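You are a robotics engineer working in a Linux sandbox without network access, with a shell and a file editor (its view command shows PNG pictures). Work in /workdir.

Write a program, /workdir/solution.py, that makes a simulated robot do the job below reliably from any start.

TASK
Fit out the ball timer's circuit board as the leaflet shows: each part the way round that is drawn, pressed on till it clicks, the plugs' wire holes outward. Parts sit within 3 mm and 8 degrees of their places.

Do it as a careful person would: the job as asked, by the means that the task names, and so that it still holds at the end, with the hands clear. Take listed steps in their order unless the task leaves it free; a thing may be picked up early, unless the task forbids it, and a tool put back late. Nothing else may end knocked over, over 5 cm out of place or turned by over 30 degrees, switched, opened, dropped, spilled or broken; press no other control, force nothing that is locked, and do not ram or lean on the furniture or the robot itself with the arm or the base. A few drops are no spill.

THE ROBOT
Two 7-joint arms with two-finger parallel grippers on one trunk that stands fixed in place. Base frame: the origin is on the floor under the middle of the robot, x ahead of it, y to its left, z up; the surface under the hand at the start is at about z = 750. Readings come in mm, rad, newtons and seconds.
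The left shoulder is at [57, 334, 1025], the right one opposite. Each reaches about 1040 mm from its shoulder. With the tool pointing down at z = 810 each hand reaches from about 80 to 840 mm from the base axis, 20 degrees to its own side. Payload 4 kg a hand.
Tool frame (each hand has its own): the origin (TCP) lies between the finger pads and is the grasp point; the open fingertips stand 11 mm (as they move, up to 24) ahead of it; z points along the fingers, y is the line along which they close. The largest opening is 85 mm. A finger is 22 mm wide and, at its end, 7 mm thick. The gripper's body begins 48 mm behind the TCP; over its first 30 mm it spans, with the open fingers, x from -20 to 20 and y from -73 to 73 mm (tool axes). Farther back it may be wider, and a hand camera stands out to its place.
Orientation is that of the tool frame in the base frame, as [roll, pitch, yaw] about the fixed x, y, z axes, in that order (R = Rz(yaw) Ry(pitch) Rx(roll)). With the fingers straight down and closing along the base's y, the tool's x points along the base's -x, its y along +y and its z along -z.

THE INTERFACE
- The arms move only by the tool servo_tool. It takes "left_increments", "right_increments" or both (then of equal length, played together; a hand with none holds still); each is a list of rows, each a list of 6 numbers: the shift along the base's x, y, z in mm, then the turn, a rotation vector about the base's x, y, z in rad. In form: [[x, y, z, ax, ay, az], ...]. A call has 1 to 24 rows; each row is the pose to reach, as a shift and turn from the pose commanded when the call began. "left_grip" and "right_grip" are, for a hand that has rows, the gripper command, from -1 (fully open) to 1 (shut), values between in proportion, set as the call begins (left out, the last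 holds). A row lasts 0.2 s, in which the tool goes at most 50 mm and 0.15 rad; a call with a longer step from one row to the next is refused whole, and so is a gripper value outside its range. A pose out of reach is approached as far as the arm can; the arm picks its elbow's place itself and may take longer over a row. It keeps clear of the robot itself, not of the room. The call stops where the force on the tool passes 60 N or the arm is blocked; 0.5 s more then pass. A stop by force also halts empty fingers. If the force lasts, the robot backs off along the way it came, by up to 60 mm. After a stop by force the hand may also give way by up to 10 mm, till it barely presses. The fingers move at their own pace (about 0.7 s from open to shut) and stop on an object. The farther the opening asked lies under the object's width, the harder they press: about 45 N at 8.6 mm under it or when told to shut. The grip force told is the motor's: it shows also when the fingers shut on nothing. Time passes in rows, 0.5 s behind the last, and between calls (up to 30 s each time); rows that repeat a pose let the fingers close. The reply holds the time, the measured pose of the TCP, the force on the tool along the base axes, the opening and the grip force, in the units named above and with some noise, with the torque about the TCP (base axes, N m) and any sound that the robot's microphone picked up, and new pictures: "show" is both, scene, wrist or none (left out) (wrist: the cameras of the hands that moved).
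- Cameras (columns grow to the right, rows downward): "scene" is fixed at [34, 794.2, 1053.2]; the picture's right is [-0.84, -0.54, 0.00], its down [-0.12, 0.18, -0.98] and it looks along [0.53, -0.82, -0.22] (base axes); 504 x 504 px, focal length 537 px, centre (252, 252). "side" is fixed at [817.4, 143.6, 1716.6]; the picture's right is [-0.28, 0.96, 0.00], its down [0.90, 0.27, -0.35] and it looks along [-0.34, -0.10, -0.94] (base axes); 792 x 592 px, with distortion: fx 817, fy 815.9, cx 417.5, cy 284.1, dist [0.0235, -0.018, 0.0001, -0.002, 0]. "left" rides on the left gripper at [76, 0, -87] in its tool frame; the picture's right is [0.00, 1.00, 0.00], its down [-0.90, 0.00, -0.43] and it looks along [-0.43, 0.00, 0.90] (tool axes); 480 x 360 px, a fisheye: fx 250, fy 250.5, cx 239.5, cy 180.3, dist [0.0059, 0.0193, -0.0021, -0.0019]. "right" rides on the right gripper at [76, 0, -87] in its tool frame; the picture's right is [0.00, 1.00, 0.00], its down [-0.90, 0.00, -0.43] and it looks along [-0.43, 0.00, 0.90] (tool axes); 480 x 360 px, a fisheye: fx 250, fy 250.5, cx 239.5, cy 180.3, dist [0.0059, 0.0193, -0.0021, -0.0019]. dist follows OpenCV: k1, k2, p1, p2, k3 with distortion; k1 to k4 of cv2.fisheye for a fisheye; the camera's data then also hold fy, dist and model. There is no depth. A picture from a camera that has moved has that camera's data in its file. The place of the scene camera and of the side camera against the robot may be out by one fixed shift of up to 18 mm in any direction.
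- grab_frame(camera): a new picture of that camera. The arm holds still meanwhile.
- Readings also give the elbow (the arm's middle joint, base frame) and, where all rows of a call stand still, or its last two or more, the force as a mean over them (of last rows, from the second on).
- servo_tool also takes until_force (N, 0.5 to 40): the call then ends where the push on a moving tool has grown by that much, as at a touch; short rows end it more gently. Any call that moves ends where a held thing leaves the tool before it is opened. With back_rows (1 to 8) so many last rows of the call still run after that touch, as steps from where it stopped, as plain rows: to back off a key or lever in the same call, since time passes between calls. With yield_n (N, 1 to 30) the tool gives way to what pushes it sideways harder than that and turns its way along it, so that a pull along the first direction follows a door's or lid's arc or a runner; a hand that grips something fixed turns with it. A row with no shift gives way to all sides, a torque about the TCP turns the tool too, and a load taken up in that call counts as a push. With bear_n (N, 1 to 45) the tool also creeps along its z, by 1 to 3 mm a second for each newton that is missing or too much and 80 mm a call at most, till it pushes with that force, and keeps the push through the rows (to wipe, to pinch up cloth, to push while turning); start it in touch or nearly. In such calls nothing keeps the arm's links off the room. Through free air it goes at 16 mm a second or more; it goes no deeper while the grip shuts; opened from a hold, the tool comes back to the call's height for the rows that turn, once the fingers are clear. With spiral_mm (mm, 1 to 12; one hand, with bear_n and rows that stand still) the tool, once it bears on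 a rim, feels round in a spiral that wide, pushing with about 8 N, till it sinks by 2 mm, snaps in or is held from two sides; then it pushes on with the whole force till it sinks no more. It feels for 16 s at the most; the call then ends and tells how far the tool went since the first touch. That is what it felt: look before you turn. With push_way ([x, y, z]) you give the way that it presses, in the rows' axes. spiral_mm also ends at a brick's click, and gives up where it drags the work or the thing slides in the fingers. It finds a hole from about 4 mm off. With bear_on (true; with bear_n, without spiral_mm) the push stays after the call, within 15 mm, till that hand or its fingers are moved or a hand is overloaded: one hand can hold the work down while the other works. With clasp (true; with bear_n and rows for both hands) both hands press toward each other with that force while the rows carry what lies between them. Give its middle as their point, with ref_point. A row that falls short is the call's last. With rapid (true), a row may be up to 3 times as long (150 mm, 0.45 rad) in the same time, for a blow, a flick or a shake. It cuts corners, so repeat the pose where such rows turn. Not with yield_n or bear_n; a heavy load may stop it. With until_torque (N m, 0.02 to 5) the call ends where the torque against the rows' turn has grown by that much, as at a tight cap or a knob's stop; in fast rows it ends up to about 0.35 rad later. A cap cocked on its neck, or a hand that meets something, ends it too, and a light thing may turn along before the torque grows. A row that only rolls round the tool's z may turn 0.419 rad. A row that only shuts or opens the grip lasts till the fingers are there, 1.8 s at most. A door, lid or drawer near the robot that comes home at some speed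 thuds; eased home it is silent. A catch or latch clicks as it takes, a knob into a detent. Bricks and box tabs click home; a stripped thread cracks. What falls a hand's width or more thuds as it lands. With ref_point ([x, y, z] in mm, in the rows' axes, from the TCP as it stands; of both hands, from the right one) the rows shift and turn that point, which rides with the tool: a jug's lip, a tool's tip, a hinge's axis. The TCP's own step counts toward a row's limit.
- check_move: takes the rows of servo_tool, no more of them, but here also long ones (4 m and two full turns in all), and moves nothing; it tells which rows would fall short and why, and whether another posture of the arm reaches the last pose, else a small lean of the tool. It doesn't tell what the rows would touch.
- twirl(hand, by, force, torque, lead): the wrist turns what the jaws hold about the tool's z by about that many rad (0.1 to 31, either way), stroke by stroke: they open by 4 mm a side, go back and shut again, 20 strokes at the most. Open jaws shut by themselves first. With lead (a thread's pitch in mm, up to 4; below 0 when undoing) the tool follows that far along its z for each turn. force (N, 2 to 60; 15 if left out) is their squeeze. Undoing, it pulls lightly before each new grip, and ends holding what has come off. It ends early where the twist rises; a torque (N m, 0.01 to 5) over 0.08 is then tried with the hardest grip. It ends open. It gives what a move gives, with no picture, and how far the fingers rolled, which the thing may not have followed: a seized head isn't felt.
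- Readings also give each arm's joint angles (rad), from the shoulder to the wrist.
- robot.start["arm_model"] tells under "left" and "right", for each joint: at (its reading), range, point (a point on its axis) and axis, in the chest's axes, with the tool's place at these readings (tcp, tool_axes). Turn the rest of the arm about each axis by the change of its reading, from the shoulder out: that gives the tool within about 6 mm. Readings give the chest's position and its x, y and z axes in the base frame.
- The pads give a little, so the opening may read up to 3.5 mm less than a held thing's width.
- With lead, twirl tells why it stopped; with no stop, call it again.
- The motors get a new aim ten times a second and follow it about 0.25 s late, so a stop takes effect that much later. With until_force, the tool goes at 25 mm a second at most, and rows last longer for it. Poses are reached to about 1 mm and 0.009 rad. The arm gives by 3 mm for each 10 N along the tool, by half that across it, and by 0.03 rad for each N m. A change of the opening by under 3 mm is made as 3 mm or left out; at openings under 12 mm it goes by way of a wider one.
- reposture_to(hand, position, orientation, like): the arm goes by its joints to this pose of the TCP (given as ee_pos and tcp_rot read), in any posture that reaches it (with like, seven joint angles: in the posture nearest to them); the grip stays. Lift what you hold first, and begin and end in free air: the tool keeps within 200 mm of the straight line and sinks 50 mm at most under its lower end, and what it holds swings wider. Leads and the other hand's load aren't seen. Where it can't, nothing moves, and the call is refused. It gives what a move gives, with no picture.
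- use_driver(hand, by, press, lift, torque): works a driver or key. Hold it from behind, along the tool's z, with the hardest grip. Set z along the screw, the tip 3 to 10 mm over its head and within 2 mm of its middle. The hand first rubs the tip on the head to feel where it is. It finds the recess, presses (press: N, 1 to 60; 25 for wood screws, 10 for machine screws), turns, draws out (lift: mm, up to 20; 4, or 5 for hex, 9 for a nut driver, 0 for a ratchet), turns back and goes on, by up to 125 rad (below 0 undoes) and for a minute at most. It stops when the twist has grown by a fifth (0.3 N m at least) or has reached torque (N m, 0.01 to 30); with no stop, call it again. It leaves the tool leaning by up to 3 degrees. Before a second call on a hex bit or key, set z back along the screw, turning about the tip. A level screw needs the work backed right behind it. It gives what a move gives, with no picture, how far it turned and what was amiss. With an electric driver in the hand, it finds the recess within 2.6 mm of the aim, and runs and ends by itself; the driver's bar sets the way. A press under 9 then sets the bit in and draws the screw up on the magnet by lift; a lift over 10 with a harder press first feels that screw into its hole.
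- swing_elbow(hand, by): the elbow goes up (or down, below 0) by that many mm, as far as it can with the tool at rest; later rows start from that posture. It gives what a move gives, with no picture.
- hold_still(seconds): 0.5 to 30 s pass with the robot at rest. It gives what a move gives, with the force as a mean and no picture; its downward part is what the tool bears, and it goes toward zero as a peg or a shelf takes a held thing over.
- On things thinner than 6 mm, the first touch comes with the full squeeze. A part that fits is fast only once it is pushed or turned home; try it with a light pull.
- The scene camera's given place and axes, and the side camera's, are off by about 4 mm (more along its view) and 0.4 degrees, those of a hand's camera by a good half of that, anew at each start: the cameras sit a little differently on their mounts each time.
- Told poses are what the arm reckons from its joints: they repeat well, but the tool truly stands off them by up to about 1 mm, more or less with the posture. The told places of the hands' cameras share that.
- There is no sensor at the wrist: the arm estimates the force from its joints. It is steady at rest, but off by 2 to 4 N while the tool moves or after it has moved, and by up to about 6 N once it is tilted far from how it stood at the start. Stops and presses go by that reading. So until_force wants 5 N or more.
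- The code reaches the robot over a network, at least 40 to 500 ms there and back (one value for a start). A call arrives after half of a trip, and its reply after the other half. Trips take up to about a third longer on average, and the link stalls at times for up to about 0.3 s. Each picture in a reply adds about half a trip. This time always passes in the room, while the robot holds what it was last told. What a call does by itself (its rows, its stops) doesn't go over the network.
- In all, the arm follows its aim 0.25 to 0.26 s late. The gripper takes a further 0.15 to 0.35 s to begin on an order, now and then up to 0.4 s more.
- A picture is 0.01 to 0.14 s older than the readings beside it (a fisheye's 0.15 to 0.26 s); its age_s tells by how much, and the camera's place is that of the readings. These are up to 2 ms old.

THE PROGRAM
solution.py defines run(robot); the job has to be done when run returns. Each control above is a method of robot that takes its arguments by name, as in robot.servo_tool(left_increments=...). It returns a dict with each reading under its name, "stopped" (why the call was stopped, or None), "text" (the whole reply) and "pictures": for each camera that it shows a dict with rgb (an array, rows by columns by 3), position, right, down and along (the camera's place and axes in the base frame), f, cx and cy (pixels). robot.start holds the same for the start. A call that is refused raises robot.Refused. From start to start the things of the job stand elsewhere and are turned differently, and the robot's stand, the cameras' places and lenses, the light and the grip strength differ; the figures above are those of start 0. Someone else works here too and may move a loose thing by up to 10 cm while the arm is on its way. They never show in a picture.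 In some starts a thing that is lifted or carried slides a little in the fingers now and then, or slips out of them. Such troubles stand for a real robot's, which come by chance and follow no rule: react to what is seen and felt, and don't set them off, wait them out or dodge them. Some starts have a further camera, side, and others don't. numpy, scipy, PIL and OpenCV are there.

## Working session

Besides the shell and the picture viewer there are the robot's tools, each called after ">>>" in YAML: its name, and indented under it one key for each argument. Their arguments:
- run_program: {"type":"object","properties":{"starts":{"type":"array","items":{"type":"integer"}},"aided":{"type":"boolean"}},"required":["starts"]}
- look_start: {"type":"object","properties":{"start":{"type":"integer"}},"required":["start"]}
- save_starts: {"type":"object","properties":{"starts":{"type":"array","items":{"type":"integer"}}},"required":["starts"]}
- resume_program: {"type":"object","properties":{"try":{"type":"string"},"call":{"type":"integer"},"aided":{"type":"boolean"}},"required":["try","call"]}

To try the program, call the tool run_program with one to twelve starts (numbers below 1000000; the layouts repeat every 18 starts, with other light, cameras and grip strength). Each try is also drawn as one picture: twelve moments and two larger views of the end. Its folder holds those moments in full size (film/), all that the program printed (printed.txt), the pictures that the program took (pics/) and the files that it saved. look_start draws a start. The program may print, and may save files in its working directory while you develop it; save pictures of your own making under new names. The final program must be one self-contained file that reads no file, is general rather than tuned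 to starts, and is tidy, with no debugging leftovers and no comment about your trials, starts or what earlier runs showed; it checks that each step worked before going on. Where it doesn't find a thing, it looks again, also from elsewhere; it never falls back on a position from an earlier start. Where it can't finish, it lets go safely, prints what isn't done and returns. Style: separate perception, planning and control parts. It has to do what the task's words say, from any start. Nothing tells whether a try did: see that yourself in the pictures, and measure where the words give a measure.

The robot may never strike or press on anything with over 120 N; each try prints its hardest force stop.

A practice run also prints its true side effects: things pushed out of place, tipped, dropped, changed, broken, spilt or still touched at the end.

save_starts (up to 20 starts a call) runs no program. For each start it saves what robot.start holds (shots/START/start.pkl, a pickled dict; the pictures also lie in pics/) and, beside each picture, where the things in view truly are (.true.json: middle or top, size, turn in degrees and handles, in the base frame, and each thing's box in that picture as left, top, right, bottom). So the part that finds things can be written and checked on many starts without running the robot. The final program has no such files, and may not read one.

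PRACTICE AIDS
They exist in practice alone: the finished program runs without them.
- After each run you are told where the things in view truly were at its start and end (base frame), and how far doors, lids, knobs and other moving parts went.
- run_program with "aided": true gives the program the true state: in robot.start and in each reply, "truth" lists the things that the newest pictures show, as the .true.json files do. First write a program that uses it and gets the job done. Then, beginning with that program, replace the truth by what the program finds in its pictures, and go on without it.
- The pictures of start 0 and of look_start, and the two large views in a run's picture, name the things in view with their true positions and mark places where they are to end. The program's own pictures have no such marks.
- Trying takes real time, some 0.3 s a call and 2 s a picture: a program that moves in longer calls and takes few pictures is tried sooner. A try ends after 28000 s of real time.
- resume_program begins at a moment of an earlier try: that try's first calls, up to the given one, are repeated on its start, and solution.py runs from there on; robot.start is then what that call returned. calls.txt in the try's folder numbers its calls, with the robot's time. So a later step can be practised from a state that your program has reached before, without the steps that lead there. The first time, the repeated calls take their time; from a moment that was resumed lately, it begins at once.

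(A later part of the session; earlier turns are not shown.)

```bash
cd /workdir/dev; cat parts.py camera.py; cat log.py exp2.py
```

```text
def oblong(length, width, x=0.0, y=0.0):
    return np.array([[-1, -1], [1, -1], [1, 1], [-1, 1]]) * [length / 2, width / 2] + [x, y]


def circle(radius, x=0.0, y=0.0, corners=20):
    angles = np.linspace(0, 2 * np.pi, corners, endpoint=False)
    return radius * np.c_[np.cos(angles), np.sin(angles)] + [x, y]


def raised(outline, z):
    return np.c_[outline, np.full(len(outline), float(z))]


def solid(colour, *levels, bottom=None):
    """The faces of a convex body through outlines at rising heights, each as (corners, colour)."""
    rings = [raised(outline, z) for outline, z in levels]
    walls = [np.array([low[k - 1], low[k], high[k], high[k - 1]])
             for low, high in zip(rings, rings[1:]) for k in range(len(low))]
    return [(rings[0][::-1], bottom or colour)] + [(corners, colour) for corners in [*walls, rings[-1]]]


def prism(colour, outline, low, high, bottom=None):
    return solid(colour, (outline, low), (outline, high), bottom=bottom)


def lathe(colour, *levels):
    return solid(colour, *[(circle(radius), z) for radius, z in levels])


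def on_top(colour, z, *outlines):
    return [(raised(outline, z), colour) for outline in outlines]


def digit(x):
    return [oblong(5, 1, x, y) for y in (-5.8, 0, 5.8)] + [oblong(1, 11, x + side) for side in (-2.8, 2.8)]


QUARTER = np.pi / 2
UPRIGHT, UPSIDE_DOWN = np.eye(3), turn(X, np.pi)
ON_SIDES = [turn(X, QUARTER), turn(X, -QUARTER)]
ON_ENDS = [turn(Y, QUARTER), turn(Y, -QUARTER)]
FRONT = np.array([Y, Z, X]).T


class Marking:
    """Print, screws or holes on one flat side of a part: points of that side, and how far each is marked."""

    def __init__(self, rot, height, side, *marks, contrast=0.15):
        images = np.zeros((2, 251, 251), np.uint8)
        for image, outlines in zip(images, ([side], marks)):
            for outline in outlines:
                cv2.fillConvexPoly(image, np.round(outline * 10 + 125).astype(np.int32), 1)
        rows, columns = 5 * np.array(np.nonzero(cv2.erode(images[0], np.ones((17, 17)))[::5, ::5]))
        self.points = raised((np.c_[columns, rows] - 125) / 10, height) @ rot.T
        self.normal, self.contrast = rot[:, 2], contrast
        self.marked = cv2.GaussianBlur(images[1].astype(float), (0, 0), 5)[rows, columns]


class Kind:
    """One sort of part: its shape about the middle of its box, and how it may lie, be held and be seated."""

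    def __init__(self, name, colours, solids, markings, rests, ways=1, shoulder=None):
        self.name, self.colours, self.markings, self.rests, self.ways = name, colours, markings, rests, ways
        self.round, self.shiny = ways > 4, colours == ["metal"]
        corners = np.vstack([corners for faces in solids for corners, _ in faces])
        self.size = np.ptp(corners, axis=0)
        middle = Z * self.size[2] / 2
        self.hull = corners[ConvexHull(corners).vertices] - middle
        self.radius = np.linalg.norm(self.hull, axis=1).max()
        self.faces = [(corners - middle, colour, layer) for layer, faces in enumerate(solids) for corners, colour in faces]
        self.normals = unit(np.array([cross(c[1] - c[0], c[2] - c[1]) for c, _, _ in self.faces]))
        across = [0] if self.round else (-5, -2.5, 0, 2.5, 5)
        self.core = lattice(across, across, np.linspace(1, (shoulder or self.size[2]) - 1, 9)) - middle

    def drop(self, rot):
        """How far the part reaches below its middle in an orientation."""
        return -(self.hull @ rot[2]).min()


def lamp(colour):
    solids = [lathe(colour, (6.5, 0), (6.5, 9)), lathe(colour, (5, 9), (5, 15), (4.6, 17), (3.4, 18.7), (1, 20))]
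    return Kind(colour + " lamp", [colour], solids, [], [UPRIGHT, turn(Y, np.radians(104))], ways=24, shoulder=10)


def cap(colour):
    return Kind(colour + " button cap", [colour], [prism(colour, oblong(13, 13), 0, 11)],
                [Marking(UPSIDE_DOWN, 5.5, oblong(13, 13), oblong(5, 5))], [UPRIGHT, UPSIDE_DOWN, ON_ENDS[0]], ways=4)


DISPLAY = Kind("display", ["red", "metal"], [
    prism("dark", oblong(50, 20), 0, 8.4, bottom="black"),
    prism("red", oblong(50, 20), 8.4, 10),
    prism("pale", oblong(43.4, 17.6, -1.5), 10, 17) + on_top("glass", 17, oblong(41.6, 15.8, -1.5))
    + on_top("metal", 17, *[bar for x in (-17.5, -7.5, 2.5, 12.5) for bar in digit(x)]),
], [], [UPRIGHT, UPSIDE_DOWN, *ON_SIDES], shoulder=10)
CONTROLLER = Kind("controller", ["blue", "black"], [
    prism("dark", oblong(44, 18, 0.5), 0, 8.4, bottom="black"),
    prism("blue", oblong(44, 18, 0.5), 8.4, 10) + on_top("pins", 10, oblong(38, 1.6, 0, -7.5), oblong(38, 1.6, 0, 7.5)),
    prism("dark", oblong(7.8, 7.8, 4.2), 10, 11),
    prism("pale", oblong(5.6, 4.8, 14.5), 10, 12),
    prism("metal", oblong(8.5, 8, -18.25), 10, 14),
], [], [UPRIGHT, turn(Y, np.radians(176)), *ON_SIDES], shoulder=10)
RELAY = Kind("relay", ["blue"], [prism("blue", oblong(19, 15), 0, 16)], [
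    Marking(UPRIGHT, 8, oblong(19, 15), oblong(14.3, 3.2, 0, 2.75), oblong(7, 3.2, 0, -2.45)),
    Marking(UPSIDE_DOWN, 8, oblong(19, 15), oblong(10, 4)),
], [UPRIGHT, UPSIDE_DOWN, *ON_SIDES, *ON_ENDS])
PLUG = Kind("terminal plug", ["green"], [prism("green", oblong(15, 16), 0, 15)], [
    Marking(UPRIGHT, 7.5, oblong(15, 16), circle(2.15, -3, -3.6), circle(2.15, -3, 3.6)),
    Marking(FRONT, 7.5, oblong(16, 15), oblong(4.6, 5.4, -3.6, 2.6), oblong(4.6, 5.4, 3.6, 2.6)),
    Marking(UPSIDE_DOWN, 7.5, oblong(15, 16), oblong(7, 3)),
], [UPRIGHT, UPSIDE_DOWN, *ON_SIDES, *ON_ENDS])
KNOB = Kind("speed knob", ["metal"], [lathe("metal", (8.8, 0), (10, 1), (10, 15.5), (8.8, 17))],
            [Marking(UPSIDE_DOWN, 8.5, circle(9), circle(3))], [UPRIGHT, UPSIDE_DOWN, ON_ENDS[0]], ways=24)
BUZZER = Kind("buzzer", ["black"], [lathe("black", (8, 0), (8, 11), (7.5, 12))],
              [Marking(UPSIDE_DOWN, 6, circle(8), circle(3.2), contrast=0.8)], [UPRIGHT, UPSIDE_DOWN, ON_ENDS[0]], ways=24)
RED_LAMP, GREEN_LAMP, YELLOW_CAP, WHITE_CAP = lamp("red"), lamp("green"), cap("yellow"), cap("white")


@dataclass(frozen=True, eq=False)
class Socket:
    """A place on the board, in its frame: x to the right and y up as the leaflet draws it, z from the PCB's top."""

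    label: str
    kind: Kind
    x: float
    y: float
    outline: np.ndarray


SOCKETS = [
    Socket("DISPLAY", DISPLAY, -52, 36, oblong(53.8, 24)),
    Socket("CONTROLLER", CONTROLLER, -52, -2, oblong(48, 21.2)),
    Socket("FEED", RELAY, 40, 36, oblong(22.5, 19.1)),
    Socket("LIFT", RELAY, 40, 0, oblong(22.5, 19.1)),
    Socket("RED", RED_LAMP, 2, 36, circle(8.3)),
    Socket("GREEN", GREEN_LAMP, 2, 0, circle(8.3)),
    Socket("SPEED", KNOB, 2, -37, circle(9.8)),
    Socket("BUZZER", BUZZER, 42, -37, circle(9.8)),
    Socket("YELLOW", YELLOW_CAP, -70, -37, oblong(15.7, 15.7)),
    Socket("WHITE", WHITE_CAP, -36, -37, oblong(15.7, 15.7)),
    Socket("GATE A", PLUG, 78, 30, oblong(18.6, 19.6)),
    Socket("GATE B", PLUG, 78, -12, oblong(18.6, 19.6)),
]
KINDS = list(dict.fromkeys(socket.kind for socket in SOCKETS))
PCB_SIZE, BASE_SIZE, MAT_SIZE, MAT_OFFSET = (186, 112), (200, 126), (680, 250), -50
TABLE_HEIGHT, MAT_OVER_TABLE, PCB_OVER_MAT, SEAT_HEIGHT, PIN_HEIGHT = 750.0, 7.0, 17.0, 3.0, 9.0


@dataclass(eq=False)
class Part:
    kind: Kind
    pose: Pose
    quality: float = 1.0
    margin: float = 0.0


def ramp(value, low, high):
    return np.clip((value - low) / (high - low), 0, 1)


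def sample(image, pixels, method=cv2.INTER_LINEAR):
    return cv2.remap(image, pixels.astype(np.float32), None, method)


class View:
    """One picture of a hand camera, with the camera's pose in the base frame."""

    def __init__(self, picture, tool, gap):
        self.camera = Pose(np.array([picture["right"], picture["down"], picture["along"]]).T, np.array(picture["position"]))
        self.tool, self.gap = tool, gap
        self.rgb = np.asarray(picture["rgb"], np.float32)
        self.focal = np.array([picture["f"], picture.get("fy", picture["f"])])
        self.centre = np.array([picture["cx"], picture["cy"]])
        self.dist = picture["dist"]
        self.clear = self.beside_hand()
        self.backdrop = np.zeros((*self.clear.shape, 2), np.uint8)
        self.grey = np.median(self.rgb[self.clear > 0]) * np.array([0.92, 1.0, 1.07], np.float32)

    def correct(self, place):
        """Takes the camera to sit at this place in the tool frame."""
        self.camera = Pose(self.camera.R, self.tool.apply(place))
        self.clear = self.beside_hand()
        return self

    def project(self, points):
        q = (points - self.camera.p) @ self.camera.R
        radius = np.maximum(np.hypot(q[..., 0], q[..., 1]), 1e-9)
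        theta = np.arctan2(radius, q[..., 2])
        k, t2 = self.dist, np.minimum(theta * theta, 2.5)
        bent = theta * (1 + t2 * (k[0] + t2 * (k[1] + t2 * (k[2] + t2 * k[3]))))
        return self.centre + self.focal * q[..., :2] * (bent / radius)[..., None]

    def beside_hand(self):
        """1 where the picture shows the room, 0 where the gripper or the lens's rim hides it."""
        clear = np.zeros(self.rgb.shape[:2], np.float32)
        cv2.circle(clear, tuple(self.centre.astype(int).tolist()), 275, 1, -1)
        clear[:2], clear[:, :2], clear[:, -2:] = 0, 0, 0
        for piece in hand_pieces(self.gap):
            outline = cv2.convexHull(np.round(self.project(self.tool.apply(piece))).astype(np.int32))
            cv2.fillConvexPoly(clear, outline, 0)
        return cv2.erode(clear, np.ones((3, 3)))

    def sees(self, points):
        return sample(self.clear, self.project(np.atleast_2d(points))[None])[0] > 0.99

    def expect(self, faces):
        """Draws faces that are known to be in the picture, the farthest first, by their paint and their number."""
        for number, (corners, paint) in enumerate(faces):
            outline = np.round(self.project(corners) * 16).astype(np.int32)
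            cv2.fillPoly(self.backdrop, [outline], (PAINTS.index(paint), number % 256), shift=4)

    def balance(self, points):
        """Takes the colour at these points of the mat as the picture's measure of light."""
        seen = self.sees(points)
        if seen.sum() > 20:
            self.grey = np.median(sample(self.rgb, self.project(points[seen])[None])[0], axis=0)


HUES = {"blue": (142, 28), "green": (218, 24), "yellow": (273, 11), "orange": (300, 14), "red": (355, 24)}
DARK, LIGHT = ["black", "dark", "glass"], ["white", "pale", "metal", "pins"]
PAINTS = ["none", "any", "pcb", *HUES, *DARK, *LIGHT]
LOOKALIKES = {"black": DARK, "dark": DARK, "white": LIGHT, "pale": LIGHT, "metal": DARK + LIGHT, "glass": DARK + LIGHT}


def colour_maps(rgb, grey):
    """How well each pixel fits each colour, from 0 to 1, and the picture as brightness and two tints."""
    light = np.log(np.maximum(rgb, 0) / grey + 0.1)
    level = light.max(axis=-1)
    a, b = light[..., 0] - light[..., 1] - 0.08, light[..., 2] - light[..., 1] + 0.07
    strength, hue = np.hypot(a, b), np.degrees(np.arctan2(b, a))
    maps = {name: ramp(strength, 0.15, 0.3) * ramp(np.abs((hue - middle + 180) % 360 - 180), 1.4 * width, 0.8 * width)
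            for name, (middle, width) in HUES.items()}
    maps["metal"] = np.maximum(ramp(strength, 0.1, 0.055), ramp(rgb.min(axis=-1), 235, 250))
    maps["white"] = maps["metal"] * ramp(level, -0.4, 0.1)
    maps["black"] = np.maximum(maps["metal"] * ramp(level, 0.05, -0.25), ramp(level, -0.7, -1.1) * ramp(strength, 0.5, 0.3))
    maps["glass"] = (maps["metal"] + maps["black"]) / 2
    maps["dark"] = np.maximum(maps["black"], 0.2 + 0.6 * ramp(level, -0.1, -0.6))
    maps["pale"] = np.maximum(maps["white"], 0.2 + 0.6 * ramp(light.min(axis=-1), 0.05, 0.35))
    return maps, np.dstack([light.mean(axis=-1), 1.2 * a, 1.2 * b])


def edge_maps(image, blur):
    """The strength of the edges, and their direction as the cosine and sine of twice its angle."""
    smooth = cv2.GaussianBlur(image, (0, 0), blur)
    dx, dy = (cv2.Sobel(smooth, -1, *order, scale=1 / 8) for order in ((1, 0), (0, 1)))
    cosine, sine = (dx * dx - dy * dy).sum(axis=-1), 2 * (dx * dy).sum(axis=-1)
    square = np.sqrt(cosine * cosine + sine * sine) + 1e-9
    return np.sqrt(square), cosine / square, sine / square




import pickle, time, traceback
np.set_printoptions(suppress=True, precision=1, linewidth=200)
SHOTS, TAG, LOG, JOB, LAST, PLAN = [], [''], open('log.txt', 'w'), [None], [None], [None]
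NAMES = {'display module': DISPLAY, 'controller module': CONTROLLER, 'relay': RELAY, 'red lamp': RED_LAMP, 'green lamp': GREEN_LAMP,
         'buzzer': BUZZER, 'speed knob': KNOB, 'yellow button cap': YELLOW_CAP, 'white button cap': WHITE_CAP, 'terminal plug': PLUG}
def V(v): return '[' + ' '.join(f'{x:.1f}' if abs(x) < 50 else f'{x:.0f}' for x in v) + ']'
def L(*a):
    print(f"{JOB[0].arms[0].link.readings['t']:.0f}" if JOB[0] else '', *[V(x) if isinstance(x, np.ndarray) else x for x in a], file=LOG, flush=True)
def _err(kind, pose):
    T = [t for t in LAST[0] or [] if NAMES.get(t['name']) is kind]
    tilt = np.degrees(angle_between(pose.R[:, 2], Z))
    if not T: return f'tilt {tilt:.0f} at {V(pose.p)}'
    t = min(T, key=lambda t: np.linalg.norm(pose.p - t['centre'])); per = 360 / kind.ways
    dy = 0 if kind.round or t['tilt'] > 45 else (np.degrees(np.arctan2(pose.R[1, 0], pose.R[0, 0])) - t['yaw'] + per / 2) % per - per / 2
    return f"err {V(pose.p - t['centre'])} t{tilt:.0f}/{t['tilt']} y{dy:.0f}"
def _wrap(owner, name, after, before=None):
    raw = owner[name] if isinstance(owner, dict) else getattr(owner, name)
    def f(*a, **k):
        if before: before(*a, **k)
        r = raw(*a, **k); after(r, *a, **k); return r
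    owner.__setitem__(name, f) if isinstance(owner, dict) else setattr(owner, name, f)
CALLS = [0]
def _call(r, self, tool, **a):
    CALLS[0] += 1
    LAST[0] = r.get('truth') or LAST[0]
    if tool == 'grab_frame':
        pic = dict(r['pictures'][a['camera']]); b = JOB[0].bench
        pic.update(hand=a['camera'], tag=TAG[0], truth=r.get('truth'), call=CALLS[0], board=b and (b.board.R, b.board.p), frame=b and (b.frame.R, b.frame.p),
            filled=b and [SOCKETS.index(s) for s in b.filled], place=[x for x in JOB[0].arms if x.name == a['camera']][0].mount.place,
            read={k: v for k, v in self.readings.items() if k not in ('pictures', 'truth', 'arm_model', 'text')})
        SHOTS.append(pic)
    else:
        heard = [l for l in r['text'].splitlines() if 'heard' in l and l != 'heard: snap']
        if (r['stopped'] and 'as much as was asked' not in r['stopped']) or heard:
            L('   STOP', f'c{CALLS[0]}', tool, (r['stopped'] or '')[:130], *heard)
def _lean(R): return np.degrees(np.arctan2(R[2, 0], -R[2, 2]))
def _plan(p, self):
    if not p: return L('  PLAN NONE')
    a, b = p.source @ p.grip.pose, p.target @ p.grip.pose; PLAN[0] = p
    L(f"  plan c{CALLS[0]} {'L' if p.arm.side > 0 else 'R'} {'seat' if p.seats else 'stage'} lean {_lean(a.R):.0f}>{_lean(b.R):.0f} w{p.grip.width:.0f}+{p.opening - p.grip.width:.0f} cost {p.cost:.1f} cover {pad_cover(self.kind, p.grip.pose, p.grip.width):.2f}")
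def _tag(t): return lambda *a, **k: TAG.__setitem__(0, t)
def _near(m, kind, view, pose, *a):
    L(f"   {TAG[0]} #{len(SHOTS) - 1} q {m.share:.2f} moved", (m.pose.p - pose.p) @ view.tool.R, *([] if TAG[0] == 'pick' or not LAST[0] else ['was', _err(kind, pose)]))
    SHOTS[-1].update(kind=kind.name, expect=(pose.R, pose.p))
def _board(r, board, views, *a):
    T = [t for t in LAST[0] or [] if t['name'] == 'timer circuit board']
    L(f"   board {r[1]:.2f} yaw {np.degrees(np.arctan2(r[0].R[1, 0], r[0].R[0, 0])):.1f}", 'err' if T else 'at', r[0].p - ([*T[0]['centre'][:2], 774] if T else 0))
PRESS = []
def _bear(r, self, force):
    T = [t for t in LAST[0] or [] if t['name'] in NAMES]
    t = min(T, key=lambda t: np.linalg.norm(self.pose.p - t['centre'])) if T else None
    PRESS.append((r, self.read('wrist_force'), t and t['tilt']))
def _home(r, self, goal, forces, *a):
    base = goal.p[2] - (6 if forces[0] == 6 else 3)
    L('   home' if forces[0] == 6 else '   TOP', f'c{CALLS[0]}', r[0], 'z', np.array([p[0] for p in PRESS]) - base, 'Fz', ' '.join(f'{p[1][2]:.0f}' for p in PRESS),
      'side %.0f' % max(np.hypot(*p[1][:2]) for p in PRESS), 'tilt', max(p[2] or 0 for p in PRESS), 'xy', (self.pose.p - goal.p)[:2], 'rot %.1f' % np.degrees(np.linalg.norm(rotvec(self.pose.R @ goal.R.T)))); PRESS.clear()
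def _list(r, self, views, area, fallen=()):
    SHOTS[-1].update(update=(len(views), np.array(area)))
    if len(views) > 3 or fallen: L('  loose', f'#{len(SHOTS) - 1}', *[f'{p.kind.name[:5]}{p.quality:.2f}' + (V(self.board.inverse().apply(p.pose.p)) if self.on_board(p.pose.p) else '') for p in self.loose if len(views) > 3 or self.on_board(p.pose.p)])
G = globals()
_wrap(Link, 'call', _call)
_wrap(Handling, 'next_transfer', _plan)
_wrap(G, 'identify', lambda p, kind, views, *a: L(f"  ident #{len(SHOTS) - 1} n{len(views)} q {p.quality:.2f} m {p.margin:.0f}", _err(kind, p.pose)))
_wrap(G, 'match_near', _near)
_wrap(G, 'fit_board', _board)
_wrap(Bench, 'update', _list)
_wrap(Job, 'fit', lambda r, self, s: s in self.bench.filled or L('FAILED', s.label), lambda self, s: s in self.bench.filled or L('==', s.label))
_wrap(Job, 'survey', lambda *a: 0, _tag('survey'))
_wrap(Job, 'search', lambda *a: 0, lambda *a: L('  SEARCH'))
_wrap(Job, 'inspect', lambda r, self, part, *a: r or L('  NOT THERE', part.pose.p, f'{part.quality:.2f}'), _tag('inspect'))
_wrap(Job, 'pick', lambda r, self, arm, *a: r or L('   PICK FAILED', f'gap {arm.gap:.1f}'), _tag('pick'))
_wrap(Job, 'offer', lambda r, self, arm, *a: r != MISSED or L('   SEAT FAILED', f'gap {arm.gap:.1f}'), _tag('seat'))
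_wrap(Job, 'let_go', lambda *a: 0, lambda self, arm, *a: arm.load is None and L('   DROPPED at', arm.pose.p))
_wrap(Job, 'go', lambda r, self, arm, goal, **k: r or L('   GO FAILED', arm.name, goal.p, arm.pose.p))
_wrap(Arm, 'touch_down', lambda r, self, goal, beyond: (beyond == 8 or r is not None and not beyond) and L('   touch', r if r is None else round(r, 1), f'gap {self.gap:.1f}'))
_wrap(Arm, 'bear', _bear)
_wrap(Arm, 'press', _home)
_wrap(Job, '__init__', lambda r, self, robot: JOB.__setitem__(0, self))
_run = run
def run(robot):
    t0 = time.time()
    try: _run(robot)
    except Exception: print(traceback.format_exc()[-1500:])
    L('end real', round(time.time() - t0), 'pics', len(SHOTS), *[x.mount.place for x in JOB[0].arms])
    pickle.dump(SHOTS, open('shots.pkl', 'wb'))


_rng = np.random.default_rng(int(time.time()) % 1000)
_done = set()
_offer0 = Job.offer
def _true(kind, near):
    B = JOB[0].bench
    T = [t for t in LAST[0] if NAMES.get(t['name']) is kind and all(np.linalg.norm(B.seat(s).p - t['centre']) > 6 for s in B.filled)]
    return min(T, key=lambda t: np.linalg.norm(near - t['centre'])) if T else None
def _offer(self, arm, part, transfer):
    key = tuple(np.round(self.bench.board.inverse().apply(transfer.target.p) / 10).tolist())
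    if key not in _done:
        _done.add(key)
        on = self.bench.board.inverse().apply(transfer.target.p)
        f = _rng.uniform(0, 1)
        spot = self.bench.board.apply([np.clip(on[0] + _rng.normal(0, 30), -85, 85), on[1] * f + (1 - f) * -50, on[2] + 27])
        goal = Pose(transfer.target.R, spot) @ transfer.grip.pose
        if self.go(arm, goal):
            L('   TEST DROP', f'c{CALLS[0]}', self.bench.board.inverse().apply(spot))
            arm.load = None
            arm.servo([[k * 6.0, 0, 0, 0, 0, 0] for k in range(1, 4)], transfer.grip.width + 8)
            arm.lift(40)
            here = arm.pose; TAG[0] = 'drop'
            for x in (-50, 50):
                place = self.bench.board.apply([x, 0, 0]); self.look_twice(arm, place)
            for s in SHOTS[-4:]: s['kind'] = part.kind.name
            t = _true(part.kind, spot)
            if t: L('   LIES', self.bench.board.inverse().apply(t['centre']), 'tilt', t['tilt'], f'#{len(SHOTS) - 1}')
            self.go(arm, here.shifted(-Z * 30))
            arm.servo(arm.STILL, 0)
            raise Dropped
    return _offer0(self, arm, part, transfer)
Job.offer = _offer
def matches_on_board(bench, views, area, kind):
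    t = _true(kind, bench.board.p)
    if not t or bench.base.distance(np.array(t['centre'], float)) > 40: return []
    m = match_spot(bench, views, kind, np.array(t['centre'], float), 3)
    return [(m, kind)] if m else []
```

```bash
cd /workdir/dev; cat outline.py match.py kin.py
```

```text
ACROSS = np.arange(-8, 9) / 4
LINE = (1 - (ACROSS / 0.8) ** 2) * np.exp(-(ACROSS / 0.8) ** 2 / 2)
LINE = (LINE - LINE.mean()) / 3
STEP = -ACROSS * np.exp(-ACROSS ** 2 / 2) / 3.5


def dashes(corners, spacing, closed=True):
    """Points along a polygon's sides, each with the side's direction."""
    found = []
    for a, b in zip(corners, np.roll(corners, -1, axis=0) if closed else corners[1:]):
        count = max(int(np.linalg.norm(b - a) / spacing), 1)
        found += [np.r_[a + (b - a) * (k + 1) / (count + 1), unit(b - a)] for k in range(count)]
    return np.array(found)


def nudged(pose, by):
    return pose @ Pose(spin(by[3:]), by[:3])


def trace(view, layers, pose, reach):
    """For the points of outlines: the way across them in the picture, and how far off and how clearly it shows them."""
    steps = np.arange(-6 * reach - 16, 6 * reach + 17) / 4
    across, response = [], []
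    for image, kernel, outline in layers:
        at, on = (view.project(pose.apply(outline[:, :3] + ahead * outline[:, 3:])) for ahead in (0, 0.1))
        across.append(unit((on - at)[:, ::-1] * [-1, 1]))
        profiles = sample(image, at[:, None] + steps[:, None] * across[-1][:, None], cv2.INTER_CUBIC)
        response.append(np.lib.stride_tricks.sliding_window_view(profiles, len(kernel), axis=1) @ kernel)
    across, response, steps = np.vstack(across), np.vstack(response), steps[8:-8]
    offsets = lattice(*[np.arange(-reach, reach + 0.5)] * 2, [0])[:, :2] @ across.T
    votes = np.clip(response, 0, 0.3)[np.arange(len(across)), np.round((offsets - steps[0]) * 4).astype(int)].sum(axis=1)
    response[np.abs(steps - offsets[votes.argmax()][:, None]) > 2] = 0
    return across, steps[response.argmax(axis=1)], response.max(axis=1)


def fit_outline(pose, pictures, spread, reach):
    """Shifts and turns a pose, about as far as `spread` allows, till its outlines lie on lines or steps.

    `pictures` holds each view with its layers, (image, kernel, outline). Also gives the share of points that agree."""
    total, share = np.zeros(6), 0.0
    for width in (reach, 3, 2, 1):
        slopes, offsets, found = [], [], []
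        for view, layers in pictures:
            across, offset, strength = trace(view, layers, pose, width)
            points = np.vstack([outline[:, :3] for _, _, outline in layers])
            moved = np.array([view.project(nudged(pose, by).apply(points)) for by in 1e-4 * np.eye(7, 6)])
            slopes.append(((moved[:6] - moved[6]) * across).sum(axis=-1).T * 1e4 * spread)
            offsets.append(offset)
            found.append(strength > 0.08)
        slopes, offsets, found = np.vstack(slopes), np.hstack(offsets), np.hstack(found)
        weights = found * 1.0
        for _ in range(5):
            step = np.linalg.solve(slopes.T * weights @ slopes + np.eye(6), slopes.T * weights @ offsets - total)
            misses = offsets - slopes @ step
            weights = found / (1 + (misses / 0.5) ** 2)
        pose, total, share = nudged(pose, step * spread), total + step, np.mean(found & (np.abs(misses) < 1))
    return pose, share


PAD_EDGES = [([11, 6.4, -4], [11, 6.4, -8], 0.7), ([10.3, 1.5, -0.5], [10.3, 6, -0.5], 0.4),
             ([-6, 0, 1.7], [6, 0, 1.7], 1.0), ([-10.6, 0, -30], [-10.6, 0, -5], 1.5)]


def find_mount(view):
    """The camera's place in the tool frame that puts the open fingers where they show, and the share of their edges that fit."""
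    tip = np.array([0, view.gap / 2, tip_reach(view.gap)])
    one = np.vstack([dashes(tip + [a, b], spacing, closed=False) for a, b, spacing in PAD_EDGES])
    outline = np.vstack([one, one * [1, -1, 1, -1, 1, -1]])
    pictures = [(view, [(view.rgb.mean(axis=-1) / 100, STEP, outline)])]
    spread = np.array([4, 4, 4, 0.0001, 0.0001, 0.0001])
    fits = [fit_outline(view.tool.shifted(view.camera.R[:, 2] * depth), pictures, spread, 12) for depth in range(-8, 9, 2)]
    fitted, share = max(fits, key=lambda fit: fit[1])
    return fitted.inverse().apply(view.camera.p), share


class Mount:
    """Where a hand camera truly sits, as learnt from the pictures that show the open fingers most clearly."""

    def __init__(self):
        self.fits = []

    def learn(self, view):
        if view.gap > OPEN - 1:
            self.fits.append(find_mount(view))

    @property
    def place(self):
        best = max((share for _, share in self.fits), default=0)
        clear = [place for place, share in self.fits if share > max(best - 0.12, 0.6)]
        return np.median(clear or [CAMERA], axis=0)


SOCKET_LINES = np.vstack([dashes(raised(socket.outline + [socket.x, socket.y], 0), 2.5) for socket in SOCKETS])
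PCB_EDGE = dashes(raised(oblong(*PCB_SIZE), -0.8), 2.5)


def in_sight(view, pose, outline, blocks):
    """Which points of an outline show in a picture, hidden neither by the hand nor by a block."""
    points = pose.apply(outline[:, :3])
    toward = view.camera.p - points
    rays = points + np.arange(1, 45, 3)[:, None, None] * toward / toward[:, 2:]
    return view.sees(points) & np.all([block.distance(rays).min(axis=0) > 0.5 for block in blocks], axis=0)


def fit_board(board, views, blocks, rise):
    """The board's pose by its edge and the white lines round its sockets, and the share of these that were seen.

    `rise` tells how far its height may be off."""
    pictures = []
    for view in views:
        toward = board.inverse().apply(view.camera.p) - SOCKET_LINES[:, :3]
        lines = SOCKET_LINES[(toward * np.cross(SOCKET_LINES[:, 3:], Z)).sum(axis=1) > -0.35 * toward[:, 2]]
        lines, edge = (outline[in_sight(view, board, outline, blocks)] for outline in (lines, PCB_EDGE))
        red, green, _ = np.moveaxis(view.rgb / view.grey, -1, 0)
        if len(lines) > 25 and len(edge) > 0:
            pictures.append((view, [(red, LINE, lines), (1.5 * (green - red), STEP, edge)]))
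    if not pictures:
        return board, 0.0
    spread = np.array([5, 5, rise, 0.0001, 0.0001, 0.03])
    guesses = [nudged(board, [x, y, 0, 0, 0, yaw]) for x, y, yaw in lattice((0, -4, 4), (0, -4, 4), (0, -0.04, 0.04))]
    best, _ = max((fit_outline(guess, pictures, spread, 4) for guess in guesses), key=lambda fit: fit[1])
    return fit_outline(best, pictures, spread, 2)
class Patch:
    """The piece of a picture round a point, resampled square to the line of sight, to match a part's shape against."""

    EDGE_WORTH, MARK_WORTH, COLOUR_BAR, EDGE_BAR = 1.6, 80.0, 0.4, 0.35

    def __init__(self, view, middle, kind, search):
        self.view, self.middle, self.kind = view, middle, kind
        self.distance = np.linalg.norm(middle - view.camera.p)
        ahead = (middle - view.camera.p) / self.distance
        right = unit(cross(view.camera.R[:, 1], ahead))
        self.axes = np.array([right, cross(ahead, right), ahead])
        self.pitch = max(0.8 * self.distance / view.focal[0], kind.radius / 45)
        self.inner, self.outer = int((1.05 * kind.radius) / self.pitch) + 4, int(search / self.pitch) + 2
        steps = np.arange(-self.inner - self.outer, self.inner + self.outer + 1) * self.pitch
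        pixels = view.project(middle + steps[:, None, None] * self.axes[1] + steps[:, None] * self.axes[0])
        self.rgb = sample(view.rgb, pixels, cv2.INTER_CUBIC)
        maps, self.tones = colour_maps(self.rgb, view.grey)
        strength, cosine, sine = edge_maps(self.tones, 0.8)
        sharp = strength / (cv2.GaussianBlur(strength, (0, 0), 3.5) + 0.02)
        self.colours = sorted({colour for _, colour, _ in kind.faces})
        self.known = [k for k, colour in enumerate(self.colours) if colour in maps]
        usual, lined = self.background(sample(view.backdrop, pixels, cv2.INTER_NEAREST))
        layers = [np.minimum(maps[colour] - self.COLOUR_BAR, 1 - usual(colour)) * self.pitch ** 2
                  for colour in self.colours if colour in maps]
        layers += [layer * self.EDGE_WORTH * self.pitch * (1 - lined) for layer in (sharp * cosine, sharp * sine, -self.EDGE_BAR)]
        self.clear = cv2.erode(sample(view.clear, pixels), np.ones((3, 3)))
        self.layers = [(layer * self.clear).astype(np.float32) for layer in layers]
        self.corners = np.vstack([corners for corners, _, _ in kind.faces])
        self.ends = np.cumsum([0] + [len(corners) for corners, _, _ in kind.faces])
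        self.stacking = np.array([layer for _, _, layer in kind.faces])
        self.paint = np.array([[colour == other for other in self.colours] for _, colour, _ in kind.faces], np.float32)

    def background(self, backdrop):
        """Where the board itself accounts for a colour, as a function of the colour, and where it does for edges."""
        paints, slack = backdrop[..., 0], cv2.getStructuringElement(cv2.MORPH_ELLIPSE, (2 * int(1.5 / self.pitch) + 3,) * 2)
        bare = cv2.dilate((paints == PAINTS.index("pcb")).astype(np.float32), slack)
        green = np.log(np.maximum(self.rgb[..., 1], 1))
        vivid = ramp(green - np.percentile(green[paints == PAINTS.index("pcb")], 70), 0.15, 0.35) if bare.any() else 0

        def usual(colour):
            like = np.isin(paints, [PAINTS.index(paint) for paint in ["any", *LOOKALIKES.get(colour, [colour])]])
            return np.maximum(cv2.dilate(like.astype(np.float32), slack), bare * (1 - vivid) * (colour == "green"))

        return usual, cv2.morphologyEx(backdrop, cv2.MORPH_GRADIENT, slack).any(axis=-1) | (paints == PAINTS.index("any"))

    def pixels(self, offsets):
        local = offsets @ self.axes.T
        return local[..., :2] * self.distance / (self.distance + local[..., 2:]) / self.pitch

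    def sketch(self, rot):
        """The colours and edges that the part would show in an orientation."""
        eye, normals = rot.T @ (self.view.camera.p - self.middle), self.kind.normals
        facing = np.flatnonzero(((eye - self.corners[self.ends[:-1]]) * normals).sum(axis=1) > 0)
        order = facing[np.argsort(self.stacking[facing] * np.sign(eye[2]), kind="stable")]
        size = 2 * self.inner + 1
        corners = np.round(((self.pixels(self.corners @ rot.T) + self.inner) * 3 + 1) * 16).astype(np.int32)
        index = np.zeros((3 * size, 3 * size), np.uint8)
        for k in order.tolist():
            cv2.fillConvexPoly(index, corners[self.ends[k]:self.ends[k + 1]], k + 1, shift=4)
        looks = np.zeros((256, 1, len(self.colours) + 4), np.float32)
        lit = ramp(normals @ rot[2], 0, 0.4)[:, None] if self.kind.shiny else np.ones((len(normals), 1))
        looks[1:len(normals) + 1, 0] = np.c_[self.paint * lit, np.c_[0.7 * normals, np.ones(len(normals))] * (0.25 + 0.75 * lit)]
        drawn = cv2.resize(looks[index, 0], (size, size), interpolation=cv2.INTER_AREA)
        strength, cosine, sine = edge_maps(drawn, 0.7)
        strength *= 0.65
        return [drawn[..., k] for k in self.known] + [strength * cosine, strength * sine, strength]

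    def scores(self, rot, shifts):
        """How well the picture shows the part in an orientation at each shift, and what a clear match would score."""
        sketch = self.sketch(rot)
        fit = sum(cv2.matchTemplate(layer, np.ascontiguousarray(drawn), cv2.TM_CCORR) for layer, drawn in zip(self.layers, sketch))
        area = sum(drawn.sum() for drawn in sketch[:-3]) * self.pitch ** 2
        full = (1 - self.COLOUR_BAR) * area + (1.5 - self.EDGE_BAR) * self.EDGE_WORTH * self.pitch * sketch[-1].sum()
        return sample(fit, (self.pixels(shifts) + self.outer)[None], cv2.INTER_CUBIC)[0], full

    def marks(self, pose):
        """How much the sides that face the camera speak for a pose by their print, screws and holes."""
        evidence = 0.0
        for marking in self.kind.markings:
            points = pose.apply(marking.points)
            facing = unit(self.view.camera.p - points.mean(axis=0)) @ pose.R @ marking.normal
            pixels = (self.pixels(points - self.middle) + self.inner + self.outer)[None]
            if facing > 0.2 and sample(self.clear, pixels).min() > 0.5:
                tones = sample(self.tones, pixels)[0]
                odd = np.linalg.norm(tones - np.median(tones[marking.marked < 0.1], axis=0), axis=1)
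                spread = np.cov(odd, marking.marked)
                likeness = max(spread[0, 1], 0) ** 2 / (spread[0, 0] * spread[1, 1] + 1e-9)
                evidence += facing * (likeness * ramp(spread[0, 1] / spread[1, 1], 0, marking.contrast) - 0.12)
        return self.MARK_WORTH * evidence


@dataclass(frozen=True)
class Match:
    """A pose with its score per picture, and that score's share of what a clear match would get."""

    score: float
    share: float = field(compare=False)
    pose: Pose = field(compare=False)

    def __lt__(self, other):
        return self.score < other.score


def best_place(patches, rot, places):
    """The best of some places for a part in an orientation."""
    results = [patch.scores(rot, places - patch.middle) for patch in patches]
    total = sum(scores for scores, _ in results)
    best = total.argmax()
    return Match(total[best] / len(patches), total[best] / sum(full for _, full in results), Pose(rot, places[best]))


def grid(middle, reach, pitch, axes=(X, Y)):
    steps = np.arange(-int(reach / pitch), int(reach / pitch) + 1) * pitch
    return middle + np.stack(np.meshgrid(*[steps] * len(axes)), axis=-1).reshape(-1, len(axes)) @ np.array(axes)


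def yaws(kind, rest, pitch):
    """The turns about the vertical that look different for a part lying this way."""
    upright = abs(rest[2, 2]) > 0.99
    return np.arange(0, 2 * np.pi / (kind.ways if upright else 1) - 1e-6, 1 if upright and kind.round else pitch)


def polish(patches, rot, places, axes, degrees):
    """Turns a part about the axes, in ever finer steps, as long as its match gets better."""
    best = best_place(patches, rot, places)
    for angle, axis, sign in itertools.product(np.radians(degrees), axes, (1, -1)):
        for _ in range(4):
            trial = best_place(patches, turn(axis, sign * angle) @ best.pose.R, places)
            if not best < trial:
                break
            best = trial
    return best


def resting_matches(patches, bench, reach, pitch, rests):
    """Each way of lying on the bench that matches better than the turns next to it, the best first."""
    kind, peaks = patches[0].kind, []
    for rest in rests:
        places = bench.places(patches[0].middle, reach, kind.drop(rest))
        ring = [best_place(patches, turn(Z, yaw) @ rest, places) for yaw in yaws(kind, rest, pitch)]
        peaks += [match for k, match in enumerate(ring) if not match < max(ring[k - 1], ring[(k + 1) % len(ring)])]
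    return sorted(peaks, reverse=True)


def alike(kind, a, b):
    """Whether two orientations of a part call for the same handling."""
    if kind.round or kind.ways > 1:
        return angle_between(a[:, 2], b[:, 2]) < 0.5
    return np.linalg.norm(rotvec(a @ b.T)) < 0.5


def identify(kind, views, guess, bench):
    """A part's pose from close pictures, and by how much it beats every other way of lying; a tie goes to upright."""
    patches = [Patch(view, guess, kind, 12) for view in views]
    rated = []
    peaks = resting_matches(patches, bench, 8, np.radians(12), kind.rests)
    for peak in [peak for peak in peaks[:26] if peak.score > peaks[0].score - 90]:
        match = polish(patches, peak.pose.R, grid(peak.pose.p, 1, 0.25, (X, Y, Z)), [Z], (4, 2))
        evidence = sum(patch.marks(match.pose) for patch in patches) / np.sqrt(len(patches))
        rated.append((match.score + evidence + 3 * (match.pose.R[2, 2] > 0.9), match))
    top, best = max(rated)
    margin = top - max([rating for rating, match in rated if not alike(kind, match.pose.R, best.pose.R)], default=-np.inf)
    leaning = polish(patches, best.pose.R, grid(best.pose.p, 5, 0.5, (X, Y, Z)), [*best.pose.R.T], (8, 4, 2))
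    if leaning.score > best.score + max(0.2 * abs(best.score), 40):
        best = leaning
    return Part(kind, best.pose, best.share, margin)


def match_near(kind, view, pose, directions, reach):
    """Matches a part near a known pose in one picture, free to shift in these directions."""
    return best_place([Patch(view, pose.p, kind, reach + 3)], pose.R, grid(pose.p, reach, 0.25, directions))


def still_there(part, view):
    match = match_near(part.kind, view, part.pose, (X, Y), 6)
    return match.share > 0.45 * part.quality and np.linalg.norm(match.pose.p - part.pose.p) < 3.5


def slide_in_hand(part, view):
    """How far a held part shows off the place where it was gripped."""
    across = unit(cross(view.tool.R[:, 1], part.pose.p - view.camera.p))
    return match_near(part.kind, view, part.pose, [across], 6).pose.p - part.pose.p
class ArmModel:
    """Closed-form kinematics of one arm, with the elbow's swivel as the free choice."""

    SWIVELS = np.radians(np.arange(-30, 61, 10))

    def __init__(self, model, chest_position, chest_axes):
        rot, shift, axes, points = np.eye(3), np.zeros(3), [], []
        for angle, point, axis in zip(model["at"], np.array(model["point"]), np.array(model["axis"])):
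            axes.append(rot @ axis)
            points.append(rot @ point + shift)
            back = Rotation.from_rotvec(-angle * unit(axis)).as_matrix()
            shift, rot = shift + rot @ (point - back @ point), rot @ back
        self.signs = np.sign(np.sum(axes, axis=1))
        self.limits = np.array(model["range"])
        self.tool_zero = rot @ np.array(model["tool_axes"]).T
        self.upper, self.fore = points[3][2] - points[1][2], points[5][2] - points[3][2]
        self.hand = (rot @ model["tcp"] + shift)[2] - points[5][2]
        self.chest = np.array(chest_axes).T
        self.shoulder = chest_position + self.chest @ [points[0][0], points[0][1], points[1][2]]
        self.side = np.sign(points[0][1])

    def forward(self, joints):
        """The tool's pose at these joint angles."""
        rot, place = self.chest, self.shoulder
        lengths = (0, self.upper, 0, self.fore, 0, self.hand, 0)
        for k, angle in enumerate(self.signs * joints):
            rot = rot @ turn(Y if k % 2 else Z, angle)
            place = place + lengths[k] * rot[:, 2]
        return Pose(rot @ self.tool_zero, place)

    def postures(self, tool):
        """Joint angles for each swivel, and how much room each leaves to limits and singular postures."""
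        reach = self.chest.T @ (tool.p - self.hand * tool.R[:, 2] - self.shoulder)
        length = np.linalg.norm(reach)
        slack = self.upper + self.fore - length
        if slack <= 0 or length < 250:
            return None, np.full(len(self.SWIVELS), -1.0)
        along = reach / length
        up = unit(Z - along[2] * along)
        out = self.side * cross(up, along)
        ahead = (length ** 2 + self.upper ** 2 - self.fore ** 2) / (2 * length)
        swing = np.outer(np.cos(self.SWIVELS), up) + np.outer(np.sin(self.SWIVELS), out)
        elbow = ahead * along + np.sqrt(self.upper ** 2 - ahead ** 2) * swing
        first, second = elbow / self.upper, (reach - elbow) / self.fore
        wanted = self.chest.T @ tool.R @ self.tool_zero.T
        links = [np.broadcast_to(v, first.shape) for v in (Z, first, second, wanted[:, 2])]
        hinges = [np.cross(a, b) for a, b in zip(links, links[1:])]
        hinges = [np.broadcast_to(Y, first.shape), *hinges, np.broadcast_to(wanted[:, 1], first.shape)]
        joints = np.empty((len(first), 7))
        for k in range(4):
            a, b = hinges[k], hinges[k + 1]
            joints[:, 2 * k] = np.arctan2((np.cross(a, b) * links[k]).sum(1), (a * b).sum(1))
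        for k in range(3):
            joints[:, 2 * k + 1] = np.arccos(np.clip((links[k] * links[k + 1]).sum(1), -1, 1))
        joints *= self.signs
        room = np.minimum(joints - self.limits[:, 0], self.limits[:, 1] - joints)
        room[:, 3] = min(slack / 60, room[0, 3])
        room[:, 5] = np.minimum(room[:, 5], joints[:, 5] - 0.15)
        return joints, room.min(1)

    def solve(self, tool):
        """The most comfortable joint angles for a pose and their room; under 0 is out of reach."""
        joints, room = self.postures(tool)
        if joints is None:
            return None, -1.0
        best = np.argmax(np.minimum(room, 0.5) - 0.25 * np.abs(self.SWIVELS - 0.2))
        return joints[best], room[best]
```

```bash
cd /workdir/dev; cat lib.py; cat /tmp/d3.py; cat /tmp/c1.py; cat /tmp/p1.py; ls ../runs; cat /tmp/ed.py
```

```text
"""dev: load the modules as one namespace"""
import sys, pickle, time, glob
import numpy as np
np.set_printoptions(suppress=True, precision=2, linewidth=170)
sys.path.insert(0, '/workdir/dev')
import os
for _m in 'geom hand kin parts camera outline match bench plan control job'.split():
    _f = f'/workdir/dev/{_m}.py'
    if os.path.exists(_f): exec(compile(open(_f).read(), _f, 'exec'))
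from sheet import sheet
from data import load
def raw_view(s):
    r, h = s['read'], s['hand']
    return View(s, Pose(Rotation.from_euler('xyz', r[h + '_tcp_rot']).as_matrix(), np.array(r[h + '_ee_pos'])), r[h + '_finger_gap'])
def view_of(s, place=None):
    v=raw_view(s)
    return v if place is None else v.correct(place)
def true_board(S):
    c = [t for s in S for t in s['truth'] if t['name'] == 'timer circuit board'][0]['centre']
    return Pose(turn(Z, -np.pi / 2), np.array([c[0], c[1], 774.0]))
def mounts(S):
    M={h:Mount() for h in ('left','right')}
    for s in S: M[s['hand']].learn(raw_view(s))
    return M
def board_of(s):
    t=[t for t in s['truth'] if t['name']=='timer circuit board']
    return Pose(turn(Z,np.radians(t[0]['yaw'])),np.array([*t[0]['centre'][:2],774.])) if t else None
K={'display module':DISPLAY,'controller module':CONTROLLER,'relay':RELAY,'red lamp':RED_LAMP,'green lamp':GREEN_LAMP,'buzzer':BUZZER,'speed knob':KNOB,'yellow button cap':YELLOW_CAP,'white button cap':WHITE_CAP,'terminal plug':PLUG}
KN={k.name:k for k in KINDS}
def bench_of(s):
    B=Bench(Pose(*s['frame'])); B.board=Pose(*s['board']); B.filled=[SOCKETS[k] for k in s['filled']]; return B
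def views_of(S,B):
    V=[view_of(s,s['place']) for s in S]
    for v in V: B.prepare(v)
    return V
import sys; sys.path.insert(0,'/workdir/dev')
from lib import *
rng=np.random.default_rng(0)
def cases(f):
    S=pickle.load(open(f'/workdir/runs/{f}/shots.pkl','rb'))
    seen=set()
    for k in range(1,len(S)):
        if S[k]['tag']=='inspect' and S[k].get('update') and S[k]['update'][0]==2 and S[k]['truth']:
            n=k+1
            while n<len(S) and S[n]['tag']=='inspect' and not S[n].get('update') and not (n+1<len(S) and S[n+1].get('update')): n+=1
            B=bench_of(S[k]); V=views_of(S[k-1:n],B)
            for t in S[k]['truth']:
                kind=K.get(t['name']); c=np.array(t['centre'],float)
                if not kind or any(np.linalg.norm(B.seat(x).p-c)<5 for x in B.filled): continue
                if not all(np.linalg.norm(v.camera.p-c)<175 and v.sees(c+raised(circle(10,corners=6),0)).all() for v in V[:2]): continue
                key=(t['name'],tuple(c),t['tilt'])
                if key in seen: continue
                seen.add(key)
                yield k,B,V,kind,t,c,B.base.distance(np.r_[c[:2],760])<0
if __name__=='__main__':
  mode=sys.argv[1]
  for f in sys.argv[2:]:
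    for k,B,V,kind,t,c,on in cases(f):
        odd=t['tilt']>3 and not (kind.name.endswith('lamp') and not on)
        if mode=='odd' and not (on or odd or kind is KNOB): continue
        if mode not in ('odd','all') and mode not in kind.name: continue
        out=[]
        for n in sorted({2,len(V)}):
            p=identify(kind,V[:n],c+rng.normal(0,1.5,3),B)
            tilt=np.degrees(angle_between(p.pose.R[:,2],Z)); e=np.linalg.norm(p.pose.p-c)
            out.append(f"n{n} q{p.quality:.2f} m{min(p.margin,99):.0f} t{tilt:.0f} e{e:.1f}"+(' !!' if abs(tilt-t['tilt'])>12 or e>3 else ''))
        print(f[-2:],k,f'{kind.name[:7]:7}','B' if on else '-',f"t{t['tilt']}",'|',' | '.join(out),flush=True)
import sys; sys.path.insert(0,'/workdir/dev')
from lib import *
for f in sorted(glob.glob('/workdir/runs/'+(sys.argv[1] if len(sys.argv)>1 else '01[0-3]_*')+'/shots.pkl')):
    S=pickle.load(open(f,'rb')); n=[k for k,s in enumerate(S) if s['tag']=='survey'][0]
    S=[s for s in S if s['tag'] in ('find','','survey')][:7]; TB=true_board(S); M=mounts(S); t0=time.time()
    s=[s for s in S if s['tag'] in('find','')][-1]
    B,sh=find_board(view_of(s,M[s['hand']].place),774); print(f.split('/')[-2],'find',B.p-TB.p,round(sh,2),end=' ')
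    bench=Bench(B); V=[view_of(s,M[s['hand']].place) for s in S if s['tag']=='survey']
    for w in V: w.balance(bench.mat_points())
    B,sh=fit_board(B,V,[],4); bench=Bench(B); print('survey',B.p-TB.p,round(sh,2),np.degrees(rotvec(B.R@TB.R.T))[2].round(1),end=' ')
    P=find_parts(bench,V,bench.PARTS_AREA,None)
    T={tuple(t['centre']):K[t['name']] for s in S if s['tag']=='survey' for t in s['truth'] if t['name'] in K}
    ok=[];bad=[]
    for p in P:
        m=[c for c,k in T.items() if k is p.kind and np.linalg.norm(p.pose.p-c)<8]
        if m: ok.append(f'{p.kind.name[:3]}{p.quality:.2f}') if p.quality<.5 else 0; T.pop(m[0])
        else: bad.append(f'{p.kind.name[:5]}{p.quality:.2f}')
    print(f'{time.time()-t0:.0f}s weak',*ok,'FALSE',*bad,'MISSED',[(k.name,c) for c,k in T.items()])
exec(open('/workdir/dev/lib.py').read())
import re, json
K={'display module':DISPLAY,'controller module':CONTROLLER,'relay':RELAY,'red lamp':RED_LAMP,'green lamp':GREEN_LAMP,'buzzer':BUZZER,'speed knob':KNOB,'yellow button cap':YELLOW_CAP,'white button cap':WHITE_CAP,'terminal plug':PLUG}
st=pickle.load(open('/workdir/shots/0/start.pkl','rb'))
ARMS=[ArmModel(st['arm_model'][h],np.array(st['chest position']),st['chest axes']) for h in ('left','right')]
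D=load()
def layouts():
    L={}
    for blk in open('/tmp/all.txt').read().split('== ')[1:]:
        k=int(blk.split()[0]); parts=[]; board=None
        for line in blk.split('\n')[1:]:
            m=re.match(r'\s+([a-z ]+) (\[.*?\]) (\[.*?\]) (\S+) (\S+) (\[.*\])',line)
            if not m: continue
            c=np.array(json.loads(m[2]))
            if m[1]=='timer circuit board': board=c
            if m[1]=='ball timer leaflet' and board is None: board=c-[182,-30,0]
            if m[1] in K:
                R=turn(Z,np.radians(float(m[4])))@turn(Y,np.radians(float(m[5]))); kind=K[m[1]]
                fl=757 if json.loads(m[6])[0]>752 else 750
                parts.append(Part(kind,Pose(R,np.r_[c[:2],fl+kind.drop(R)])))
        for r,S in D.items():
            if int(r.split('start')[1])%18==k: board=true_board(S).p
        board={4:np.array([690.,10]),11:np.array([740.,10])}.get(k,board)
        if board is not None: L[k]=Pose(turn(Z,-np.pi/2),np.r_[board[:2],774.]),parts
    return L
def lean(R): return np.degrees(np.arctan2(R[2,0],-R[2,2]))
def desc(p):
    a,b=p.source@p.grip.pose,p.target@p.grip.pose
    return f"{'L' if p.arm.side>0 else 'R'}{lean(a.R):.0f}>{lean(b.R):.0f}/w{p.grip.width:.0f}+{p.opening-p.grip.width:.0f}/c{p.cost:.1f}"+(f'/cov{pad_cover(KIND,p.grip.pose,p.grip.width):.2f}/f{p.target.p[2]-757-KIND.drop(p.target.R):.0f}' if abs(lean(a.R)-lean(b.R))>30 else '')
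if __name__=='__main__':
  for k,(B,parts) in layouts().items():
    if len(sys.argv)>1 and str(k) not in sys.argv[1:]: continue
    bench=Bench(B); bench.loose=parts; busy=ARMS[0]; out=[]; t0=time.time()
    for s in SOCKETS:
        part=next((p for p in bench.loose if p.kind is s.kind),None)
        if part is None: continue
        o=s.label[:4]+':'; KIND=s.kind
        for it in range(5):
            p=Handling(bench,ARMS,busy,part,s).next_transfer()
            if not p: o+='FAIL '; break
            o+=desc(p); busy=p.arm; R=p.target.R
            if p.seats: break
            o+=' '
            d=-R[2]; n=np.argmax(abs(d)); d2=np.eye(3)[n]*np.sign(d[n]); ax=cross(d2,d)
            if np.linalg.norm(ax)>1e-6 and not ('lamp' in KIND.name and n!=2): R=R@turn(unit(ax),angle_between(d,d2))
            part.pose=Pose(R,np.r_[p.target.p[:2],757+part.kind.drop(R)])
        bench.loose.remove(part); bench.filled.append(s); out.append(o)
    print(k,B.p[:2],f'{time.time()-t0:.0f}s',' | '.join(x for x in out if ' ' in x or float(x.split('/c')[1][:3])>1.25))
002_start0
003_start0
004_start0
005_start0
006_start0
007_start8
008_start0
009_start0
010_start19
010_start26
011_start20
011_start21
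011_start23
011_start24
011_start25
011_start30
011_start32
011_start33
012_start0
012_start1
013_start22
013_start39
014_start38
014_start41
014_start44
014_start48
015_start44
016_start44
017_start44
018_start44
019_start44
020_start44
021_start27
021_start28
import os; os.chdir('/workdir/dev')
def sub(f,a,b):
    s=open(f).read(); assert s.count(a)==1,(f,s.count(a),a); open(f,'w').write(s.replace(a,b))
def between(f,a,b,new):
    s=open(f).read(); i=s.index(a); j=s.index(b,i) if b else len(s); open(f,'w').write(s[:i]+new+s[j:])
```

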